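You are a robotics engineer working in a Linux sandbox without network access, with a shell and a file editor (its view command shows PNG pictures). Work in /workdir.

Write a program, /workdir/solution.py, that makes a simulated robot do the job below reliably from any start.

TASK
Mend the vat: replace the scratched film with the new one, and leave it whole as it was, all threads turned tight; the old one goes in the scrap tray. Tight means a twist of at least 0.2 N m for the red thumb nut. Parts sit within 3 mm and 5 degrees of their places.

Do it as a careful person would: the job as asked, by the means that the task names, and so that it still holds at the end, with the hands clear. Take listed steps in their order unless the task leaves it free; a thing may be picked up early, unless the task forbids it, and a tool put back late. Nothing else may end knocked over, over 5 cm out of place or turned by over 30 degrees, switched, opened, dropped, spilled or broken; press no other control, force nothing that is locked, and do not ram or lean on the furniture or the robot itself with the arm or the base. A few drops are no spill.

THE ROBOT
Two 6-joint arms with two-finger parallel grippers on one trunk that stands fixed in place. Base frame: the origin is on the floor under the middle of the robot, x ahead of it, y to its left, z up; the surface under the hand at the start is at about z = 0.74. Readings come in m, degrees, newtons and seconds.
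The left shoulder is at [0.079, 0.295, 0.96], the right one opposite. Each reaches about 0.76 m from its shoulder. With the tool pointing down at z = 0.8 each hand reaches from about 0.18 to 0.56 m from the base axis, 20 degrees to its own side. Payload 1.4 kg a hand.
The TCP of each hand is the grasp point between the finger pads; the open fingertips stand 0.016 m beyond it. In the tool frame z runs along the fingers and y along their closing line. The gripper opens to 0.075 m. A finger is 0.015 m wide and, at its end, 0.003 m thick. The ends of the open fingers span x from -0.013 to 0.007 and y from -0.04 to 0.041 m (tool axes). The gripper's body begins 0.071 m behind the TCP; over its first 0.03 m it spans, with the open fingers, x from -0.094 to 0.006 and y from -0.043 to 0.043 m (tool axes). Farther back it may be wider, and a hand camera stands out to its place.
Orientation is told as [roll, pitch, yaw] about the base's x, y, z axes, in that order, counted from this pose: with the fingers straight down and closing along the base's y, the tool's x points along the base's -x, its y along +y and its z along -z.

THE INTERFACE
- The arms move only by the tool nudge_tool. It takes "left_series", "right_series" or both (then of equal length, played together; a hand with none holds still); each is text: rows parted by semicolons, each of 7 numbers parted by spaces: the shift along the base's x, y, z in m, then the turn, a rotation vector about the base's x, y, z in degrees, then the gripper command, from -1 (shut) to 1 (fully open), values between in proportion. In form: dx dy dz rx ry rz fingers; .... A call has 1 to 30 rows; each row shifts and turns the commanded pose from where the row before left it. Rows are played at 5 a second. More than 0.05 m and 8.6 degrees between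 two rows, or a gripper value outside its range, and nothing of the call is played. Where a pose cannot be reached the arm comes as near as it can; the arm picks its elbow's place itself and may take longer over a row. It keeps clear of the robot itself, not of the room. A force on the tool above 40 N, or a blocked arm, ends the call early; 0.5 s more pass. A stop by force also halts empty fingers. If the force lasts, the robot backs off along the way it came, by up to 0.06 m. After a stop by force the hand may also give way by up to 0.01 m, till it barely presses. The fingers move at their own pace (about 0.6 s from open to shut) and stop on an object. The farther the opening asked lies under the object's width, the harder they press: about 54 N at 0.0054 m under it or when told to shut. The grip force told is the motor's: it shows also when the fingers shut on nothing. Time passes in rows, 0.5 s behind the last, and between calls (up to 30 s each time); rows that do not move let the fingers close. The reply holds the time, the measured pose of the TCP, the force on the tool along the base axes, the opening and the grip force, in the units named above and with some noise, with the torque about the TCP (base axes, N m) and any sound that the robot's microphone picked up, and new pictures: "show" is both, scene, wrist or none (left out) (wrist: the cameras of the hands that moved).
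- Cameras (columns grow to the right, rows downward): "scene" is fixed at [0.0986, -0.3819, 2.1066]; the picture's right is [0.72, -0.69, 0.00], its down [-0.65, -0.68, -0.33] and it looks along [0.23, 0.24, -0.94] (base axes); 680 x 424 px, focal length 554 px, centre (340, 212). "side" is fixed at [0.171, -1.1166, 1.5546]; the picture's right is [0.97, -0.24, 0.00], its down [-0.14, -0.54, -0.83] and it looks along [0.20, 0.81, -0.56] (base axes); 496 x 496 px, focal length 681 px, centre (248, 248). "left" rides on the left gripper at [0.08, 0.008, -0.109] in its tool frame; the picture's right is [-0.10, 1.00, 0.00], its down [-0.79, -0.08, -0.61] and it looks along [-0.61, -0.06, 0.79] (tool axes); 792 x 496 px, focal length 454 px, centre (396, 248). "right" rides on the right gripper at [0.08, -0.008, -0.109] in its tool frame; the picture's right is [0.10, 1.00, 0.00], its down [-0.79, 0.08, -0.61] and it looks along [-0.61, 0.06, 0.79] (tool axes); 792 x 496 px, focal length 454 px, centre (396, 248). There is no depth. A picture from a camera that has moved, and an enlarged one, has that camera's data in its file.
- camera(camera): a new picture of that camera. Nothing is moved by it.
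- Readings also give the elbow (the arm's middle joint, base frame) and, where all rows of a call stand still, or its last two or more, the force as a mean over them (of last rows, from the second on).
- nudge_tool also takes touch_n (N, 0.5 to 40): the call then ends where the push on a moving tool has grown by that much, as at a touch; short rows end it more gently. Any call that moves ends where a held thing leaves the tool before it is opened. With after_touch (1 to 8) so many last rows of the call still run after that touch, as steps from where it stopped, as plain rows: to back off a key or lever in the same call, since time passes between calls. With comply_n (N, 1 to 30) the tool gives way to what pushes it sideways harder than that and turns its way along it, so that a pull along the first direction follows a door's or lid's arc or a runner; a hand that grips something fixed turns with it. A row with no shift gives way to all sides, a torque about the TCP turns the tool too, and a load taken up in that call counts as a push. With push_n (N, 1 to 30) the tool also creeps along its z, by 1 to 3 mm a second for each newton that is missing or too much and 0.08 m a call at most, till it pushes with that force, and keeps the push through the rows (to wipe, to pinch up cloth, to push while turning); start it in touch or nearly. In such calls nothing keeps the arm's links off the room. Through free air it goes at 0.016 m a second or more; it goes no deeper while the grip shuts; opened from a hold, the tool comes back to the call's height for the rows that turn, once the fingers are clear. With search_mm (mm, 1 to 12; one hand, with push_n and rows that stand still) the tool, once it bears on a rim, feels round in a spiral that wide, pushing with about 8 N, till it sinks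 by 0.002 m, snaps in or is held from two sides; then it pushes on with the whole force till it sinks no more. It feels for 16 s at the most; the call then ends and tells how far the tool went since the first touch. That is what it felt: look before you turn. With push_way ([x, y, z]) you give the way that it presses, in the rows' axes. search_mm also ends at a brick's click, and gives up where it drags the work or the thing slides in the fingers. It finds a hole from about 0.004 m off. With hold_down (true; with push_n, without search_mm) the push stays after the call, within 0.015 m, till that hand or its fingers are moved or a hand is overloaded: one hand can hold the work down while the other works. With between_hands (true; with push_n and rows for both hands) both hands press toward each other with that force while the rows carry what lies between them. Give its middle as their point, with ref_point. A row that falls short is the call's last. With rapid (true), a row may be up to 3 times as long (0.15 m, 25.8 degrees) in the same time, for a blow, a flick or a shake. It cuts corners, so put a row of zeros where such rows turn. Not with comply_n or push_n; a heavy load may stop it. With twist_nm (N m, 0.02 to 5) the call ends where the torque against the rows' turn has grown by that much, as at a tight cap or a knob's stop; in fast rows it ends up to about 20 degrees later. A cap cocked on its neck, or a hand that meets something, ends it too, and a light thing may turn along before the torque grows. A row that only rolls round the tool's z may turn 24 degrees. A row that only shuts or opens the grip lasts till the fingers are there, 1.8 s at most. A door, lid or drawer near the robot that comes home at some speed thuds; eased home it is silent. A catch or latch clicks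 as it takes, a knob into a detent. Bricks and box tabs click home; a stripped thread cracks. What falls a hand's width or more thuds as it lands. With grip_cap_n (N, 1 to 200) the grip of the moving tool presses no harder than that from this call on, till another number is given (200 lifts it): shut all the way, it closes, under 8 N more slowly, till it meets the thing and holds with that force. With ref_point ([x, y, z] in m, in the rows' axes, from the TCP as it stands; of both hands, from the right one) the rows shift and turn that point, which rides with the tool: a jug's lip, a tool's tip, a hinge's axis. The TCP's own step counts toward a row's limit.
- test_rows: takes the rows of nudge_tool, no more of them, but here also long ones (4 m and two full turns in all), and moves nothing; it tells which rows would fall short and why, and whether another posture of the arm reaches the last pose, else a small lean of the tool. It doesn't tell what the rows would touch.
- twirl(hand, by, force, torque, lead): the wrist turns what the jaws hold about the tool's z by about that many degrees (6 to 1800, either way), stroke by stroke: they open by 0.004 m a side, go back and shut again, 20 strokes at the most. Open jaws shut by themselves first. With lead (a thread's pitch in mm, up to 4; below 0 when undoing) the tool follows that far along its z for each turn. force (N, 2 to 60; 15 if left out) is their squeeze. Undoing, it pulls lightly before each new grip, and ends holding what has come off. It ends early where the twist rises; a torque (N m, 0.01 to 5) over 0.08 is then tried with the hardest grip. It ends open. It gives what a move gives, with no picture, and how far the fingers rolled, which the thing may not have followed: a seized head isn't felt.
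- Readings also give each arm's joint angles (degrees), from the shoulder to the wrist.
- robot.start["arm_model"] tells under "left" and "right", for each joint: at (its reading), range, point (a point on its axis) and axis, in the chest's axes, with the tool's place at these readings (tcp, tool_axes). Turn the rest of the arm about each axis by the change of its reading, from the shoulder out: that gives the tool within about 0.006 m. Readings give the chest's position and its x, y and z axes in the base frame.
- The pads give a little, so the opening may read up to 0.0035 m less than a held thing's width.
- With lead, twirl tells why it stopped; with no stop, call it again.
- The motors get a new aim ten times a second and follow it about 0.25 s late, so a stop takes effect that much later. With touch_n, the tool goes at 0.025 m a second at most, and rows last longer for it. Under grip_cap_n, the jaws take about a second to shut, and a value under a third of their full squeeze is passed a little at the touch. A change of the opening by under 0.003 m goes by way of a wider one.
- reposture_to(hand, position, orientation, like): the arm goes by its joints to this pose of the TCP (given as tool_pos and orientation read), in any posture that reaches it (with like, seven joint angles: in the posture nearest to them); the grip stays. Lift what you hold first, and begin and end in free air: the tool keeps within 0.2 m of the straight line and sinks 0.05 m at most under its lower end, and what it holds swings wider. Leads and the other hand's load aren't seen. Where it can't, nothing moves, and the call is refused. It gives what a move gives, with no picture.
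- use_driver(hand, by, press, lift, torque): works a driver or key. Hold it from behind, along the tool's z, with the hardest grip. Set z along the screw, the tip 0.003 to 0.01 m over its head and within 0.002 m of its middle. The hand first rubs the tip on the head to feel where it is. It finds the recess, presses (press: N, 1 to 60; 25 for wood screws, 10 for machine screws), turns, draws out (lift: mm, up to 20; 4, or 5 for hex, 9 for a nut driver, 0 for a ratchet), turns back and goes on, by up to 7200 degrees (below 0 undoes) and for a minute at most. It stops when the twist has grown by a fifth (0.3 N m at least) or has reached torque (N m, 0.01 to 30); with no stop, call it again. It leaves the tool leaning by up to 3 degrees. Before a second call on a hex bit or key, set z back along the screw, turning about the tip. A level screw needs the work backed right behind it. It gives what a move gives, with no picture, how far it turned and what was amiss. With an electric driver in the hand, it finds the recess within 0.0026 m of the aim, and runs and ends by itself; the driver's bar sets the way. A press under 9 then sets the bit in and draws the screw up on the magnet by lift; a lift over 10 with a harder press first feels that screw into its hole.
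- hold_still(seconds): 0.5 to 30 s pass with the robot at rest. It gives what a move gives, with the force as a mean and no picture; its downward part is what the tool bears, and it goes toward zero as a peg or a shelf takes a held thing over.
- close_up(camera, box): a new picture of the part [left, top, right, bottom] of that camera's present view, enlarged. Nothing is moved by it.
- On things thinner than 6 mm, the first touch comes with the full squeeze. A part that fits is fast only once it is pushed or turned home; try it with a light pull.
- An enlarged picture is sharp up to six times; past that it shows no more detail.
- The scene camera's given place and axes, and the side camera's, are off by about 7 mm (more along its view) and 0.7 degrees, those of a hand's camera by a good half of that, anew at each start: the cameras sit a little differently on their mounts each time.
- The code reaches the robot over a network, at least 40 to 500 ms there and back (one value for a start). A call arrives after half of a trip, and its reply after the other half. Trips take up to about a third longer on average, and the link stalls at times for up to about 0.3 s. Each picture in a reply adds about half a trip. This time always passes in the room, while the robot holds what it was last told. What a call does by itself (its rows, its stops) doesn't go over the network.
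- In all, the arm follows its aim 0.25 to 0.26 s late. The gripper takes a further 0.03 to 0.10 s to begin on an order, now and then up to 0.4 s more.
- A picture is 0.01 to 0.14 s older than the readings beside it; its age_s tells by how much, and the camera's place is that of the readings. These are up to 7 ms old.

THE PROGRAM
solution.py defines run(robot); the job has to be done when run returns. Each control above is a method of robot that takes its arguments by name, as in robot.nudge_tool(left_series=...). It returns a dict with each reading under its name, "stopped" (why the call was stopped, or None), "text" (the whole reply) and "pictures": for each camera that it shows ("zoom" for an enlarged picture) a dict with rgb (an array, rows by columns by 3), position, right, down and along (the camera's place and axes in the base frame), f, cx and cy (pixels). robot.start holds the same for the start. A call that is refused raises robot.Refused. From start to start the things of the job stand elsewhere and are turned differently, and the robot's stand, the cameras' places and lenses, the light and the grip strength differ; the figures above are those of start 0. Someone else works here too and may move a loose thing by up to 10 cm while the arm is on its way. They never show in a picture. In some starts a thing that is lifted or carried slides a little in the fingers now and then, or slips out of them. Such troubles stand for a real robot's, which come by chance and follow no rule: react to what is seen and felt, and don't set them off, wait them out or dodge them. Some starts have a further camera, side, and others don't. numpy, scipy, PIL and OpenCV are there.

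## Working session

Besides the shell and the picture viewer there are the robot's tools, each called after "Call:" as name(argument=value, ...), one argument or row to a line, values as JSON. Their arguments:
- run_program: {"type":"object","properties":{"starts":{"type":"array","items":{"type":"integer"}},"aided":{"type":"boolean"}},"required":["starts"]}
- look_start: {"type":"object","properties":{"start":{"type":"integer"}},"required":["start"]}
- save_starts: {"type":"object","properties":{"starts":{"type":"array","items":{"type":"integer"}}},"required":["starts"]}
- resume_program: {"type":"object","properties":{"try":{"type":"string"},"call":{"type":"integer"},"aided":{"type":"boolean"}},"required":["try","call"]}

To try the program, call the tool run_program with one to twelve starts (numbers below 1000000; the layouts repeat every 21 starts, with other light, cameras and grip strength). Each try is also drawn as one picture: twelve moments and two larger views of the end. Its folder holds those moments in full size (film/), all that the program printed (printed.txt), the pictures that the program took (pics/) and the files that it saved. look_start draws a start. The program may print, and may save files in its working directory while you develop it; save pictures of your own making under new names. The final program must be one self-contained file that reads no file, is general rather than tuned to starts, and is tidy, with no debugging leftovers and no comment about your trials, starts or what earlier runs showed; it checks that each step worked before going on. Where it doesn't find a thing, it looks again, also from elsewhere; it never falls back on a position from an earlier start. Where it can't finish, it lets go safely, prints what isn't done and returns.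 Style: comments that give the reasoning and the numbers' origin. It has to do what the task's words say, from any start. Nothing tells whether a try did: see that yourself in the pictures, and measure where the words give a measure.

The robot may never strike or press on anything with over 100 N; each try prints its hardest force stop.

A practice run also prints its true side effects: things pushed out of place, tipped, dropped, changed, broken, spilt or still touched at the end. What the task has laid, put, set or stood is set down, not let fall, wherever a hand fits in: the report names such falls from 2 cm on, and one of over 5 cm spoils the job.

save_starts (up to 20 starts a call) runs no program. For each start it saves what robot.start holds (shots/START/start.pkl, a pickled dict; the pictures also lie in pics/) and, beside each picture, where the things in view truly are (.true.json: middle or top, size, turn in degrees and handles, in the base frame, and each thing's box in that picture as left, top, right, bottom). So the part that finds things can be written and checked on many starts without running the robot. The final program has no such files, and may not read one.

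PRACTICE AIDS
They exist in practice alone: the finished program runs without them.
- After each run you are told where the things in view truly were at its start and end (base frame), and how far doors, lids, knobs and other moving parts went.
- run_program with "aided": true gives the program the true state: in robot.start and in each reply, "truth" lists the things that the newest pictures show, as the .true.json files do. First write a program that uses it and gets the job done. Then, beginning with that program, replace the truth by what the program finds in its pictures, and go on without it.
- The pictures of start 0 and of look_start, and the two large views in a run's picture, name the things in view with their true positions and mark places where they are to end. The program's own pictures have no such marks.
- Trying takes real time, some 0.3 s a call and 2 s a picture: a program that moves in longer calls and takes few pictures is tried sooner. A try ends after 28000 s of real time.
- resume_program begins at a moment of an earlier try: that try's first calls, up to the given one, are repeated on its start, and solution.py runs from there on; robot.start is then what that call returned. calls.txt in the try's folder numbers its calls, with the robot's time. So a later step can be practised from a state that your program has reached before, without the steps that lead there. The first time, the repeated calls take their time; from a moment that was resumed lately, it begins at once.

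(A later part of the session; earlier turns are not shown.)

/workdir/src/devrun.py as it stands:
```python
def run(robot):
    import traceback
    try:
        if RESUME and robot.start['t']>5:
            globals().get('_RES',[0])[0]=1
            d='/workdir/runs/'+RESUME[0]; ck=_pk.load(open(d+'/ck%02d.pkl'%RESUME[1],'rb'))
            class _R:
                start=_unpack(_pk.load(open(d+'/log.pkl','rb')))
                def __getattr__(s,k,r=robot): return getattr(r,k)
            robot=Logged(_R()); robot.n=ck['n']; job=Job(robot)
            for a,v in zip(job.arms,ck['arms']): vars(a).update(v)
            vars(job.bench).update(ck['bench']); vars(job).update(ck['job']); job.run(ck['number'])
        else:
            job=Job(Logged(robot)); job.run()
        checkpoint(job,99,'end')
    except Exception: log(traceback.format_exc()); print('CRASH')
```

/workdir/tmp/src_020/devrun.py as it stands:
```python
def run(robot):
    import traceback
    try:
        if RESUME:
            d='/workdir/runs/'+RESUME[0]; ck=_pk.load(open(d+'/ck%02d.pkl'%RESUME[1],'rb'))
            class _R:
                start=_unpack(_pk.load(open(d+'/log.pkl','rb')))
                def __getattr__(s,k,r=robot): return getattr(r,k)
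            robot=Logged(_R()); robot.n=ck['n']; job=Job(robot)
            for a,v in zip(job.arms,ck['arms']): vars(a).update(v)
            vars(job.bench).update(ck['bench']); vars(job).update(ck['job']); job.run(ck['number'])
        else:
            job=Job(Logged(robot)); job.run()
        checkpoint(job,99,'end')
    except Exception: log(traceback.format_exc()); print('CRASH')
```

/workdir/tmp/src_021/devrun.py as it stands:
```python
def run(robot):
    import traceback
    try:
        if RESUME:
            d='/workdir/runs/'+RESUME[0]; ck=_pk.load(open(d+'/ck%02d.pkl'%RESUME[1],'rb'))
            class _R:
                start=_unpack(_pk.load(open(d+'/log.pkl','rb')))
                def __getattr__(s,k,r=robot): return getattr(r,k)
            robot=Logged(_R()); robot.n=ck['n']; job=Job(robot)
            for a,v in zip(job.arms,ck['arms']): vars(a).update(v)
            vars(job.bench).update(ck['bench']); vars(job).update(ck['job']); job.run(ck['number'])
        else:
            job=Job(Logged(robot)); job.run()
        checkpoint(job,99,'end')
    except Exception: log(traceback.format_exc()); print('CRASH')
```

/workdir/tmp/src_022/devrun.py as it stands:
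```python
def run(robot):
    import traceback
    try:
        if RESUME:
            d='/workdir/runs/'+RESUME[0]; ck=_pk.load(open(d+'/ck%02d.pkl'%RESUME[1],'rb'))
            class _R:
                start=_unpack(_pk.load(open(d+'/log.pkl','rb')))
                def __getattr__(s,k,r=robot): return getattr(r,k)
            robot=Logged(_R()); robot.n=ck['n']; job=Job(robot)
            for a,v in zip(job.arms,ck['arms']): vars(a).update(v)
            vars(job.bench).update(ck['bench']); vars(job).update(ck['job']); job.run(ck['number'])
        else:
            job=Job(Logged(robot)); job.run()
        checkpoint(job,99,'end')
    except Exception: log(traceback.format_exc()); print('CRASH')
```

```bash
cd /workdir; for s in 9 14 15 12; do echo == $s; grep -E "PROBE|TROUBLE" runs/026_start$s/out.txt | sed -E 's/ [0-9]{4}:-?[0-9]+//g; s/( \|)+/ |/g' | cut -c1-420; done | head -70
```

```text
== 9
PROBE VAR 0.418
PROBE r 0.15 | 993:1 963:3 | 794:2 764:6 | 595:2 564:3 | 395:5 365:2 | 196:-1 165:1 | 55:-1 [0.74, 0.768] [0.799, 0.814]
PROBE r -0.2 48:2 41:-1 34:-3 27:1 20:3 13:5 7:5 0:19 -6:26 -12:37 -11:27 -11:54 -11:61 [0.74, 0.768] [0.799, 0.815]
PROBE r -11.5 | -8:-18 [0.74, 0.768] [0.798, 0.813]
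PROBE r 0.15 | 52:1 [0.74, 0.768] [0.798, 0.813]
PROBE r -0.16 47:0 41:2 35:4 29:7 23:-2 17:0 11:1 6:12 0:19 -6:20 | -10:20 -12:42 -11:62 [0.74, 0.768] [0.798, 0.813]
PROBE r 0.02 -11:19 -11:-13 -10:-22 -7:-23 -4:-24 -1:-22 | 1:-17 4:-9 7:-3 [0.74, 0.768] [0.798, 0.813]
== 14
PROBE VAR 0.409
PROBE r 0.15 | 992:5 962:3 | 793:0 763:2 | 593:0 564:5 | 394:4 364:8 | 196:0 166:5 | 54:-3 [0.74, 0.768] [0.798, 0.813]
PROBE r -0.2 47:4 40:7 33:4 26:2 19:2 12:1 5:2 -2:2 -9:1 -15:20 -22:20 -29:21 -31:38 | -30:28 -31:49 -31:87 [0.74, 0.768] [0.798, 0.813]
PROBE r -11.5 -31:62 [0.74, 0.768] [0.8, 0.815]
PROBE r 0.08 13:-2 30:-5 [0.74, 0.768] [0.798, 0.813]
TROUBLE work stopped in row 3 (right hand): the held thing left the tool; the commanded pose is now the measured one
PROBE r 0.15 | 54:-5 [0.74, 0.768] [0.798, 0.813]
PROBE r -0.2 47:3 40:7 33:2 26:0 19:-1 12:5 5:1 -2:-1 -9:12 -15:13 -22:21 -25:24 | -30:20 -31:42 -31:69 [0.74, 0.768] [0.798, 0.813]
PROBE r -11.5 -31:44 -31:9 [0.74, 0.768] [0.798, 0.813]
PROBE r 0.08 | 30:-5 [0.74, 0.768] [0.798, 0.813]
TROUBLE work the nut is not between the fingers
PROBE r 0.15 | 54:-3 [0.74, 0.768] [0.798, 0.813]
PROBE r -0.2 47:4 40:1 33:1 26:4 19:3 12:-3 5:6 -2:6 -9:3 -15:14 -22:18 -26:20 | -31:32 -31:37 -30:62 [0.74, 0.768] [0.798, 0.813]
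PROBE r -11.5 -25:-14 [0.74, 0.768] [0.798, 0.813]
PROBE r 0.1 | 35:3 [0.74, 0.768] [0.798, 0.813]
PROBE r -0.2 29:-1 23:1 17:1 11:4 5:0 -1:4 -7:1 -12:12 -18:20 -23:18 | -25:20 -31:21 -31:46 -31:93 [0.74, 0.768] [0.798, 0.813]
PROBE r -0.04 -31:35 -31:8 -31:-21 -29:-22 -26:-19 -23:-26 -20:-16 -17:-20 | -16:-15 -13:-13 [0.74, 0.768] [0.798, 0.813]
== 15
PROBE VAR 0.399
PROBE r 0.15 | 992:7 961:-1 | 792:0 761:1 | 592:4 561:-1 | 392:1 361:-2 | 191:-1 162:1 | 56:7 53:2 [0.74, 0.768] [0.798, 0.813]
PROBE r -0.2 46:2 39:-1 33:6 25:0 18:3 11:2 4:-1 -2:10 -9:11 -16:16 -22:23 -27:48 -27:72 [0.74, 0.768] [0.798, 0.813]
PROBE r -11.5 | -24:-18 [0.74, 0.768] [0.798, 0.813]
PROBE r 0.1 | 35:-1 37:-3 [0.74, 0.768] [0.798, 0.813]
PROBE r -0.2 32:5 26:7 20:4 14:-4 8:1 2:3 -4:7 -10:17 -15:7 -21:20 | -24:19 -27:42 -27:70 [0.74, 0.768] [0.798, 0.813]
PROBE r -0.03 -27:23 -27:2 -26:-20 -23:-17 -20:-22 -18:-24 | -16:-14 -13:-15 -10:-18 [0.74, 0.768] [0.798, 0.813]
== 12
PROBE VAR 0.4
PROBE l 5 | 169:-8 199:-3 | 368:-2 398:-3 | 568:-5 598:-4 | 767:-1 797:-2 | 967:-5 996:-2 | [0.77, 0.798] [0.803, 0.818]
PROBE r 0.5 | 169:-3 180:-6 [0.77, 0.798] [0.798, 0.813]
228 414.9 l PROBE pressed miss [-0.2 0.7 -5.1 0.4 0.4 0. ] F [1.2, 0.5, -0.4] tz 0.05 o 0.0278
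PROBE r 0.15 | 55:1 [0.77, 0.799] [0.798, 0.813]
PROBE r -0.2 48:5 40:3 34:2 27:4 20:4 13:13 7:21 1:30 0:78 [0.77, 0.799] [0.798, 0.813]
PROBE r -0.8 0:52 | 0:67 [0.77, 0.799] [0.798, 0.813]
PROBE r 0.5 2:-21 | 172:-6 180:-3 [0.77, 0.799] [0.798, 0.813]
279 502.7 l PROBE pressed miss [ 0.2 -0.7 23.6 -0.9 0. 0.1] F [-4.9, 1.3, 12.8] tz -0.15 o 0.0278
PROBE r 0.15 | 54:-1 [0.77, 0.798] [0.798, 0.813]
PROBE r -0.2 47:4 41:9 34:4 27:9 20:10 14:18 7:23 1:36 0:62 [0.77, 0.798] [0.798, 0.813]
PROBE r -0.8 0:42 | -1:60 [0.77, 0.798] [0.798, 0.813]
```

```bash
cd /workdir && ls && wc -l src/* && cat mk.sh
```

```text
__pycache__
dev.py
ed.py
mk.sh
mk_all.sh
mock.py
montage.py
pics
runs
shots
solution.py
src
start0
tmp
   119 src/a_geom.py
   225 src/b_shapes.py
   222 src/c_vision.py
   320 src/d_arm.py
    54 src/devexp.py
    54 src/devlog.py
    16 src/devrun.py
   289 src/e_bench.py
    45 src/exp_base.py
   227 src/f_eyes.py
   590 src/g_job.py
    42 src/kin0.py
   109 src/vis0.py
  2312 total
#!/bin/bash
# build the development version: [CAP=seconds,troubles] ./mk.sh [run_folder step]
cd /workdir; (cat src/[a-z]_*.py src/devlog.py $EXP src/devrun.py; echo "CAP=[${CAP:-3600,5}]"; if [ -n "$1" ]; then echo "RESUME=('$1',$2)"; else echo "RESUME=None"; fi) > solution.py; python3 -m py_compile solution.py
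```

```bash
cd /workdir && cat src/g_*.py | head -420
```

```text
# ----------------------------------------------------------------------------
# The job
# ----------------------------------------------------------------------------

TIGHT = 0.5  # N m as read: the 0.2 asked for, and room for the rub on the wall and in the wrist
SWINGS = ((-100, 100), (-90, 90), (-100, 60), (-60, 100), (-60, 60), (-100, 20), (-20, 100), (-35, 35))
EASING = np.cumsum([0.5] + [1] * 7 + [0.5]) / 8  # a stroke in nine rows, gentle at both ends

# A hole finds its stud from about 2 mm off, and sight is good to about 1 mm. The arm is too
# soft to rub a thing round on the studs, so after two misses it is set down beside the aim.
PECKS = [shift(x * MM, y * MM) for x, y in
         ((0, 0), (0, 0), (2, 0), (-2, 0), (0, 2), (0, -2), (2.5, 2.5), (-2.5, -2.5), (2.5, -2.5), (-2.5, 2.5))]


class Turner:
    """An arm that turns a nut on its stud in strokes. Its yaws count from the arm's bearing."""

    def __init__(self, arm, seat):
        self.arm = arm
        self.centre(seat)
        for self.low, self.high in SWINGS:
            # Tried a little towards the other hand, to have something to spare.
            sweep = [shift(y=-8 * MM * arm.outward) @ self.at(yaw, 0) for yaw in np.linspace(self.low, self.high, 11)]
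            if arm.gets_through(*sweep) and arm.can_follow(arm.route(sweep[0], 30) + sweep):
                self.stroke = (self.high - self.low) / 360  # in turns
                return
        raise Trouble(f"the {arm.side} hand has no room to turn the nut")

    def centre(self, seat):
        self.seat = lying(*seat[:2, 3], self.arm.bearing(seat), seat[2, 3])

    def nut_at(self, yaw, turns):
        """The nut's pose when it is undone by so many turns."""
        return self.seat @ shift(z=turns * PITCH) @ turn(z=yaw)

    def at(self, yaw, turns):
        return self.nut_at(yaw, np.clip(turns, 0, THREAD + 0.5)) @ NUT_GRIP

    def sweep(self, end, turns, rise=0.0):
        start = wrapped(yaw_of(self.arm.goal @ DOWN) - yaw_of(self.seat))
        return [self.at(start + (end - start) * share, turns + rise * share) for share in EASING]

    def regrip(self, yaw, turns, anchor=False, force=200):
        """Open, swing back round the nut and take it anew."""
        arm = self.arm
        arm.follow([arm.goal] * 2 + self.sweep(yaw, turns), [2 * NUT_RADIUS + 10 * MM] * 11, rapid=True)
        state(arm, 'open')
        if anchor:
            arm.anchor()
        arm.set_grip(0, grip_cap_n=force)
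        if arm.opening < 1.5 * NUT_RADIUS:
            raise Trouble("the nut is not between the fingers")

    def tighten(self):
        """Turn on in small steps with the full grip. Tells whether the twist came up to tight."""
        arm, twists = self.arm, []
        yaw = (self.low + self.high) / 2 + 30
        self.regrip(yaw, 0)
        for _ in range(15):
            yaw -= 2 if arm.twist > TIGHT / 2 else 4  # against a stop, each degree adds 0.13 N m
            arm.follow([self.at(yaw, 0)])
            state(arm, 'tighten')
            twists.append(arm.twist)
            # Weak fingers slip round the nut a little under that twist.
            if arm.twist > TIGHT or sum(twist > 0.75 * TIGHT for twist in twists) > 4:
                return True
        return False


class Job:
    """The steps of mending the vat. Each can be begun again after a mishap."""

    def __init__(self, robot):
        self.arms = [Arm(robot, "left"), Arm(robot, "right")]
        self.bench = Bench(self.arms)
        self.eyes = Eyes(robot, self.bench)
        self.home = None   # where the vat stood
        self.lost = set()  # what has to be sought before going on

    def steps(self):
        left, right = self.arms
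        return [("find the things", self.find_things),
                ("bring the vat in reach of both hands", self.bring_vat_in_reach),
                ("measure the left arm", self.eyes.calibrate, left, True),
                ("measure the right arm", self.eyes.calibrate, right, True),
                ("find room for the wall", self.reserve_room),
                ("take off the left nut", self.take_nut_off, left),
                ("take off the right nut", self.take_nut_off, right),
                ("take off the wall", self.put_aside, "wall"),
                ("take off the sealing ring", self.put_aside, "ring"),
                ("put the old film in the tray", self.scrap_old_film),
                ("put on the new film", self.put_on, "new film"),
                ("put on the sealing ring", self.put_on, "ring"),
                ("put on the wall", self.put_on, "wall"),
                ("start the left nut", self.start_nut, left),
                ("start the right nut", self.start_nut, right),
                # One tight nut alone would lever up the wall's other end.
                ("run the left nut down", self.screw_down, left, False),
                ("screw the right nut tight", self.screw_down, right, True),
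                ("screw the left nut tight", self.screw_down, left, True),
                ("put the vat back", self.put_vat_back),
                ("check the result", self.check_result)]

    def run(self, first=0):
        steps = self.steps()
        for number, (title, *step) in list(enumerate(steps))[first:]:
            checkpoint(self, number, title)
            if not self.persist(title, *step):
                with contextlib.suppress(Trouble):
                    self.let_go()
                print("Not done:", "; ".join(title for title, *_ in steps[number:]))
                return
        print("The vat is mended.")

    def persist(self, title, step, *arguments):
        for attempt in range(8):
            try:
                if attempt:
                    self.let_go()
                    self.look_round()
                step(*arguments)
                return True
            except Trouble as trouble:
                print(f"Could not {title} this time: {trouble}.")
                log('TROUBLE', title, trouble)
                if isinstance(trouble, Lost):
                    self.lost.add(trouble.name)
        return False

    # --- Getting back to a known state

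    def let_go(self):
        """Set down what is carried, and take both hands away."""
        for arm in sorted(self.arms, key=lambda arm: arm.held is not None):
            if arm.held and arm.opening < SHAPES[arm.held].width / 2:
                self.lost.add(self.bench.company(arm.held)[0])
            elif arm.held:
                self.lay_down(arm)
            if arm.grip == 0:
                self.release(arm)
        withdraw(*self.arms)

    def look_round(self):
        bench = self.bench
        for name in sorted(self.lost):
            if name != "base":
                bench.take_off(name)
            self.eyes.seek_by_hand(name)
            self.lost.remove(name)
            if bench.is_next_on_stack(name):
                bench.put_on(name)
        self.eyes.survey(*(name for name, place in bench.places.items()
                           if name not in bench.stack[1:] and bench.room(name, [place])[0] > 0))
        if self.home is not None and bench.is_untouched and not self.workable(bench.places["base"]):
            self.bring_vat_in_reach()

    # --- Taking and putting

    def other(self, arm):
        return self.arms[arm is self.arms[0]]

    def take(self, arm, name, grip, width=None):
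        """Look at a thing from just over the grip, go down and shut the fingers on it."""
        width, places = width or SHAPES[name].width, self.bench.places
        arm.travel(backed_off(places[name] @ grip, 0.05), width + PLAY)
        if self.eyes.see(arm.look(), name) > 0.01:
            arm.move(backed_off(places[name] @ grip, 0.05))
            self.eyes.see(arm.look(), name)
        goal = places[name] @ grip
        arm.move(backed_off(goal, 0.022))
        arm.settle(goal, 0.8 * MM)
        before = arm.place
        arm.set_grip(0, grip_cap_n=200)
        state(arm, 'took ' + name)
        if abs(arm.opening - width) > 4 * MM:
            raise Trouble(f"the fingers missed the {name}")
        # Shutting centres the thing between the fingers.
        return shift(y=-(inverse(before) @ goal)[1, 3]) @ inverse(before) @ places[name]

    def pick_up(self, arm, name, grip):
        arm.load = self.take(arm, name, grip)
        arm.held = name

    def move_load(self, arm, *places, stride=0.02):
        """Move the carried thing through these poses of its own."""
        arm.burden = sum(WEIGHTS[part] for part in self.bench.company(arm.held))
        try:
            arm.move(*(place @ inverse(arm.load) for place in places), stride=stride)
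        finally:
            self.bench.note(arm.held, arm.place @ arm.load)
        state(arm, 'moved ' + arm.held)
        if arm.opening < SHAPES[arm.held].width / 2:
            raise Trouble(f"the {arm.held} slipped from the fingers")

    def carry(self, arm, target):
        """Lift the carried thing, and bring it over a target."""
        rise, across = self.bench.way(arm.held, arm.goal @ arm.load, target)
        self.move_load(arm, *rise, stride=8 * MM)
        self.move_load(arm, *across)

    def set_down(self, arm, target):
        """Lower the carried thing till it rests, and let go. The soft arm takes up the last 2 mm."""
        name = arm.held
        self.move_load(arm, shift(z=8 * MM) @ target, shift(z=-2 * MM) @ target, stride=6 * MM)
        short = self.bench.places[name][2, 3] - target[2, 3]
        if short > 2 * MM:  # stretched far out, the arm is held up by its friction
            self.move_load(arm, shift(z=-2 * MM - min(short, 6 * MM)) @ target, stride=3 * MM)
        if self.bench.places[name][2, 3] > target[2, 3] + 6 * MM:
            raise Trouble(f"something lies under the {name}")
        self.release(arm)
        if tilt_of(target) > 5:
            raise Lost(name)
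        self.bench.note(name, levelled(target, target[2, 3]))
        self.eyes.see(arm.look(), name)

    def release(self, arm):
        """Let the thing bear its own weight, open the fingers, and lift them clear."""
        if arm.burden:
            arm.burden = 0.0
            arm.send([arm.wanted])
        arm.held = None
        arm.set_grip(arm.opening + PLAY)
        arm.trim = np.zeros(6)
        arm.move(backed_off(arm.place, np.clip(TRAVEL_HEIGHT - arm.place[2, 3], 0.02, 0.05)), stride=0.012)

    def lay_down(self, arm, user=None):
        """Put the carried thing on a free spot of the table close by, handy for the arm that uses it next."""
        self.other(arm).withdraw()
        bench, name, start, user = self.bench, arm.held, arm.place @ arm.load, user or arm
        points, grip = bench.points(bench.company(name)), inverse(arm.load)
        spots = bench.free_spots(name, yaw_of(start) + np.array(turns_of(name, 30, 30)),
                                 lambda spot: apart(spot, start) + 2 * max(0, abs(user.distance(spot) - 0.35) - 0.05))
        if name in NUTS:
            attitude = pose((tool_at((0, 0, 0), 0, righting_lean(arm.load)) @ arm.load)[:3, :3])
            spots = [lying(*spot[:2, 3], arm.bearing(spot) + swing, TABLE - lowest(name, attitude)) @ attitude
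                     for spot in spots[:300] for swing in (0, 60, -60)]
        elif name in bench.stack:
            spots = [spot @ SEATS[name] for spot in spots]
        for spot in spots[:900]:
            # It may land a little aside, and the hand has to get at it again.
            around = [shift(x, y) @ spot @ grip for x, y in circle(0.012, 0, 6)]
            if bench.allows(arm, around, SHAPES[name].width + PLAY, points):
                rise, across = bench.way(name, start, spot)
                path = [place @ grip for place in (rise[-1], *across[::-2][::-1])]
                if not bench.crosses_clutter(name, across[1:]) and arm.can_follow(path + around):
                    self.carry(arm, spot)
                    self.set_down(arm, spot)
                    return
        self.lower_blindly(arm)

    def lower_blindly(self, arm):
        """For want of a free spot, rest the carried thing on whatever is under it."""
        name = arm.held
        while arm.place[2, 3] < arm.goal[2, 3] + 5 * MM:
            self.move_load(arm, shift(z=-6 * MM) @ arm.goal @ arm.load)
        self.release(arm)
        raise Lost(self.bench.company(name)[0])

    def fetch(self, name, targets):
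        """Bring a frame over the best of some targets, by way of the table if no one grip suits both ends."""
        bench = self.bench
        for _ in range(3):
            withdraw(*self.arms)
            with bench.apart_from_stack(name):
                arm, grip, target = self.first_leg(name, targets)
            self.pick_up(arm, name, grip)
            bench.take_off(name)
            self.carry(arm, target)
            if any(target is wanted for wanted in targets):
                return arm, target
            self.eyes.see_load(arm)
            self.set_down(arm, target)
        raise Trouble(f"the {name} gets no nearer to its place")

    def first_leg(self, name, targets):
        """A plan that takes a frame to a target, or to a spot from where another one does."""
        bench, start = self.bench, self.bench.places[name]
        for firm in (True, False):
            plan = bench.plan(name, targets, firm)
            if plan:
                return plan
            for spot in bench.free_spots(name, yaw_of(start) + np.array(turns_of(name, 60, 20)),
                                         lambda spot: apart(spot, start) + apart(spot, targets[0]))[:450:3]:
                with bench.supposing(name, spot):
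                    onward = bench.plan(name, targets, firm)
                plan = onward and bench.plan(name, [spot], False)
                if plan:
                    return plan
        raise Trouble(f"no grip takes the {name} to its place")

    # --- The vat as a whole

    def find_things(self):
        withdraw(*self.arms)
        pictures = [self.eyes.first, self.eyes.overview()]
        self.bench.chart(pictures)
        self.eyes.survey("base", "tray", "new film")
        self.bench.chart(pictures)  # these three no longer count as clutter
        self.home = levelled(self.bench.places["base"])
        nearer, farther = sorted(self.arms, key=lambda arm: arm.distance(self.home))
        self.eyes.calibrate(nearer, False)
        farther.errors[FOOT] = nearer.errors[FOOT]  # mostly the scene camera's error, so the same for both

    def workable(self, place):
        """Whether with the vat here each hand can turn its nut, and hold the vat for the other."""
        points = self.bench.points(self.bench.stack)
        for arm in self.arms:
            seat = place @ SEATS[arm.side + " nut"]
            nut = lying(*seat[:2, 3], arm.bearing(seat), seat[2, 3]) @ shift(0.01)
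            for path in ([place @ SEATS["wall"] @ tab_grip(arm)], [nut @ turn(z=yaw) @ NUT_GRIP for yaw in (-90, 0, 90)]):
                if not self.bench.allows(arm, path, 2 * TAB_HALF + PLAY, points):
                    return False
        return True

    def films_can_be_swapped(self, place):
        """Whether with the vat here, even a little further off, one grip takes each film all the way."""
        bench = self.bench
        with bench.supposing("base", shift(0.01, 0.01) @ place), bench.apart_from_stack(*bench.stack[1:]):
            bench.places = {name: bench.places[name] for name in ("base", "old film", "new film", "tray")}
            return (bench.plan("old film", bench.tray_spots(), False)
                    and bench.plan("new film", [bench.seat("new film")], True))

    def bring_vat_in_reach(self):
        """Move the vat to where both hands work on it with ease, unless it stands flat at such a place."""
        bench = self.bench
        start = bench.places["base"]

        def strain(place):
            stretches = [arm.distance(place @ SEATS[arm.side + " nut"]) for arm in self.arms]
            return sum(abs(stretch - 0.41) for stretch in stretches) + abs(yaw_of(place) + 90) / 500

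        if tilt_of(start) < 1 and self.workable(start) and self.films_can_be_swapped(start):
            return
        spots = bench.free_spots("base", range(-120, -29, 10), lambda spot: strain(spot) + 0.4 * apart(spot, start))
        spots = list(itertools.islice(filter(self.workable, spots), 60))
        for choosy, firm in ((True, True), (False, True), (False, False)):
            for spot in spots:
                if (not choosy or self.films_can_be_swapped(spot)) and self.move_vat([spot], firm):
                    return
        if not self.workable(start):
            raise Trouble("there is no place where both hands reach the vat")

    def move_vat(self, spots, firm):
        plan = self.bench.plan("wall", [spot @ SEATS["wall"] for spot in spots], firm,
                               [arm for arm in self.arms if arm.measured])
        if plan:
            arm, grip, target = plan
            log('move vat', arm.side, target[:2, 3] * 1000, yaw_of(target))
            self.other(arm).withdraw()
            self.pick_up(arm, "wall", grip)
            self.carry(arm, target)
            self.set_down(arm, target)
        return plan is not None

    def put_vat_back(self):
        """Back to where it stood, or as near to that as leaves it clear of other things."""
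        spots = [shift(x, y) @ self.home for x in (0, -0.015, 0.015) for y in (0, -0.015, 0.015)]
        place = self.bench.places["base"]
        if apart(place, self.home) > 0.01 or abs(wrapped(yaw_of(place) - yaw_of(self.home))) > 5:
            withdraw(*self.arms)
            if not self.move_vat([spot for spot, room in zip(spots, self.bench.room("base", spots)) if room > 0], False):
                raise Trouble("the vat's place is taken")

    def check_result(self):
        self.eyes.survey("base", "tray", "old film")
        self.scrap_old_film()
        withdraw(*self.arms)

    # --- The frames

    def spots_aside(self, name):
        """Poses on the table where a frame could wait, the best first. Far down the list they are thinned out."""
        bench, start = self.bench, self.bench.places[name]
        with bench.apart_from_stack(name):
            spots = bench.free_spots(name, yaw_of(start) + np.array(turns_of(name, 75, 15)), lambda spot: (
                apart(spot, start) + abs(wrapped(yaw_of(spot) - yaw_of(start))) / 600
                + min(abs(arm.distance(spot) - 0.4) for arm in self.arms)))
        return spots[:120:4] + spots[120:1200:30]

    def reserve_room(self):
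        """Choose the wall's spot now, so that no nut is laid there."""
        with self.bench.apart_from_stack("wall"):
            plan = self.bench.plan("wall", self.spots_aside("wall"), True)
        self.bench.reserved = plan and plan[2]

    def put_aside(self, name):
        """Lift a frame off the studs and lay it on the table; if room is short, the ring goes on the wall."""
        bench = self.bench
        if bench.lies_apart(name, 0):
            return
        spots, bench.reserved = self.spots_aside(name), None
        if name == "ring":
            spots.append(levelled(bench.places["wall"], TABLE + WALL))
        arm, spot = self.fetch(name, spots)
        picture = self.eyes.see_load(arm)
        if spot[2, 3] > TABLE + PLATE:
            self.eyes.see(picture, "wall")
            spot = bench.places["wall"] @ shift(z=WALL)
        self.set_down(arm, spot)

    def old_film_is_in_tray(self):
        inside = inverse(self.bench.places["tray"]) @ self.bench.places["old film"]
        return tilt_of(inside) < 3 and (abs(apply(inside, footprint("old film"))[:, :2]) < TRAY_HALF).all()

    def scrap_old_film(self):
        if self.old_film_is_in_tray():
            return
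        self.eyes.survey("tray")
        with contextlib.suppress(Lost):  # the scene camera alone errs by up to 10 mm, which just does
            self.eyes.glance("tray")
        arm, spot = self.fetch("old film", self.bench.tray_spots())
        self.eyes.see_load(arm)
        self.set_down(arm, spot)
        if not self.old_film_is_in_tray():
            raise Trouble("the old film does not lie flat in the tray")

    def put_on(self, name):
        """Thread a frame onto both studs and lower it to its seat."""
        bench = self.bench
        if name in bench.stack:
```

```bash
cd /workdir && sed -n 420,600p src/g_job.py
```

```text
        if name in bench.stack:
            picture = self.eyes.glance("base")
        else:
            arm, _ = self.fetch(name, [bench.seat(name)])
            if not any(self.thread_on(arm, peck) for peck in PECKS):
                raise Trouble(f"the {name} does not go onto the studs")
            bench.put_on(name)
            self.release(arm)
            picture = arm.look()
            self.eyes.see(picture, "base")
        self.eyes.see_part(picture, name, bench.seat(name), slack_of(1, 0.5, 0.2, 0.5))

    def thread_on(self, arm, peck):
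        """Try once to lower the carried frame along the studs. Tells whether it got to its seat."""
        name = arm.held
        self.eyes.see(self.eyes.see_load(arm), "base")
        seat = self.bench.seat(name)
        drop = STUD_TOP - SEATS[name][2, 3] - (WALL - WALL_TAB if name == "wall" else 0.0)
        self.touch_down(arm, seat @ peck @ shift(z=drop), 8 * MM)
        for level in (drop - 8 * MM, max(drop - 0.02, 0), -2 * MM):
            # From here on the studs guide the frame, and the arm stays where they hold it.
            self.move_load(arm, slid(shift(z=level) @ seat, arm.place @ arm.load), stride=5 * MM)
            holes = apply(inverse(seat) @ arm.place @ arm.load, [(STUD_X, 0, 0), (-STUD_X, 0, 0)])
            log('   holes', round(level * 1000), (holes - [(STUD_X, 0, 0), (-STUD_X, 0, 0)]) * 1000)
            if holes[:, 2].max() > level + 5 * MM:
                self.move_load(arm, slid(shift(z=drop + CLEARANCE) @ seat, arm.place @ arm.load), stride=5 * MM)
                return False
        return True

    def touch_down(self, arm, resting, depth):
        """Aim the carried thing just over the studs' ends and go slowly down. Each mm that it
        falls short presses with about 0.3 N."""
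        arm.settle(shift(z=4 * MM) @ resting @ inverse(arm.load), 0.6 * MM)
        self.move_load(arm, shift(z=-depth) @ resting, stride=2 * MM)

    # --- The nuts

    def hold_vat(self, arm):
        """Hold the vat by a tab: it is so light that it would turn along with a nut."""
        self.other(arm).withdraw()
        self.take(arm, "wall", tab_grip(arm), 2 * TAB_HALF)

    def grip_seated_nut(self, arm, nut):
        """Look at a nut on its stud, and bring the open fingers round it."""
        turner = Turner(arm, self.bench.seat(nut))
        arm.travel(shift(z=0.03) @ turner.at(0, 0), 2 * NUT_RADIUS + 10 * MM)
        picture = arm.look()
        self.eyes.see(picture, "base")
        place = self.eyes.see_part(picture, nut, self.bench.places[nut], slack_of(1, 0.2, 0.1, 0.1))
        turner.centre(slid(self.bench.seat(nut), place))
        arm.settle(turner.at(0, self.bench.undone[nut]), 1.5 * MM)
        return turner

    def comes_off(self, arm, pull):
        """Whether the held nut follows the hand up. Each mm that it doesn't pulls with about 0.4 N."""
        before, goal = arm.place[2, 3], arm.goal
        arm.move(raised(goal, before + pull), stride=2.5 * MM)
        state(arm, 'pull %.1f' % ((arm.place[2, 3] - before) * 1000))
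        if arm.place[2, 3] > before + pull / 2:
            return True
        arm.move(raised(goal, before), stride=4 * MM)
        return False

    def take_nut_off(self, arm):
        nut = arm.side + " nut"
        if nut in self.bench.stack:
            self.unscrew(arm, nut)
        self.make_handy(arm, nut)

    def unscrew(self, arm, nut):
        holder = self.other(arm)
        self.hold_vat(holder)
        turner = self.grip_seated_nut(arm, nut)
        for number in range(int(1.6 * THREAD / turner.stroke)):
            turner.regrip(turner.low, self.bench.undone[nut], anchor=number % 3 == 2)
            arm.follow(turner.sweep(turner.high, self.bench.undone[nut], turner.stroke), rapid=True)
            self.bench.undone[nut] += turner.stroke
            state(arm, 'undone %.2f' % self.bench.undone[nut])
            # Near the thread's end the fingers may open only on a nut that is still fast.
            if self.bench.undone[nut] > THREAD - 0.6 and self.comes_off(arm, 12 * MM):
                break
        else:
            raise Trouble(f"the {nut} does not come off")
        self.bench.take_off(nut)
        arm.held, arm.load = nut, inverse(NUT_GRIP)
        self.move_load(arm, *(shift(z=0.02) @ turner.nut_at(yaw, 0) for yaw in (turner.high, 0)))
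        self.release(holder)
        self.eyes.see_load(arm)
        self.lay_down(arm)

    def nut_grip(self, arm, nut, leans):
        """A grip on a loose nut that is clear of its neighbours, or None."""
        place, points = self.bench.places[nut], self.bench.points([nut])
        self.other(arm).withdraw()
        return next((grip for grip in nut_grips(arm, place, leans)
                     if self.bench.allows(arm, [place @ grip], 2 * NUT_RADIUS + PLAY, points)
                     and arm.can_follow(arm.route(shift(-6 * MM) @ place @ grip, 30))), None)

    def make_handy(self, user, nut):
        """See to it that a loose nut stands upright where its arm can take it for turning. Gives that grip."""
        for _ in range(4):
            grip = self.nut_grip(user, nut, [NUT_LEAN]) if self.bench.lies_apart(nut, 0) else None
            if grip is not None:
                return grip
            for arm in (user, self.other(user)):
                grip = self.nut_grip(arm, nut, [NUT_LEAN, 25, 37, 0])
                if grip is not None:
                    self.pick_up(arm, nut, grip)
                    self.lay_down(arm, user)
                    break
            else:
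                break
        raise Trouble(f"neither hand gets at the {nut}")

    def start_nut(self, arm):
        """Set a nut on its stud and turn it till the thread has caught."""
        bench, nut = self.bench, arm.side + " nut"
        if nut in bench.stack:
            return
        grip = self.make_handy(arm, nut)
        turner = Turner(arm, bench.seat(nut))
        self.pick_up(arm, nut, grip)
        resting = (STUD_TOP - SEATS[nut][2, 3]) / PITCH  # on the stud's end, in turns
        # A nut is the same all round, so its yaw may as well be the hand's.
        arm.load = arm.load @ turn(z=-yaw_of(NUT_GRIP @ arm.load))
        self.carry(arm, turner.nut_at(0, 0))
        for peck in PECKS:
            self.move_load(arm, *(shift(z=0.01) @ turner.nut_at(yaw, resting) for yaw in (0, turner.high)))
            self.eyes.see(self.eyes.see_load(arm), "base")
            turner.centre(peck @ bench.seat(nut))
            self.touch_down(arm, turner.nut_at(turner.high, resting), 7 * MM)
            log('   nut at', ((arm.place @ arm.load)[:3, 3] - turner.seat[:3, 3]) * 1000)
            self.move_load(arm, *(turner.nut_at(yaw, THREAD - 4) for yaw in np.linspace(turner.high, turner.low, 30)))
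            if not self.comes_off(arm, 8 * MM):  # more would lift the vat
                bench.undone[nut] = THREAD - turner.stroke
                bench.put_on(nut)
                self.release(arm)
                return
            self.move_load(arm, shift(z=0.01) @ turner.nut_at(turner.low, resting))
        raise Trouble(f"the {nut} does not catch")

    def screw_down(self, arm, tight):
        """Turn a nut tight, or down to about a turn over the wall. The light grip slips sooner than it strips the thread."""
        holder, nut = self.other(arm), arm.side + " nut"
        self.start_nut(arm)
        self.hold_vat(holder)
        turner = self.grip_seated_nut(arm, nut)
        for number in range(int(2.5 * THREAD / turner.stroke)):
            if not tight and self.bench.undone[nut] < 1.3:
                break
            turner.regrip(turner.high, self.bench.undone[nut], anchor=number % 3 == 2, force=25)
            ran = arm.follow(turner.sweep(turner.low, self.bench.undone[nut], -turner.stroke), rapid=True, twist_nm=0.22)
            self.bench.undone[nut] -= turner.stroke * ran
            state(arm, 'undone %.2f' % self.bench.undone[nut])
            if (not ran or self.bench.undone[nut] < -0.5) and turner.tighten():
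                self.bench.undone[nut] = 0.0
                break
        else:
            raise Trouble(f"the {nut} does not go down")
        self.release(arm)
        picture = arm.look()
        self.eyes.see(picture, "base")
        place = self.eyes.see_part(picture, nut, self.bench.seat(nut), slack_of(0.5, 3, 0.1, 0.1))
        if place[2, 3] > self.bench.seat(nut)[2, 3] + (2 if tight else 4) * MM:
            self.bench.undone[nut] = (place[2, 3] - self.bench.seat(nut)[2, 3]) / PITCH
            raise Trouble(f"the {nut} is short of the wall")
        self.release(holder)


def run(robot):
    Job(robot).run()
```

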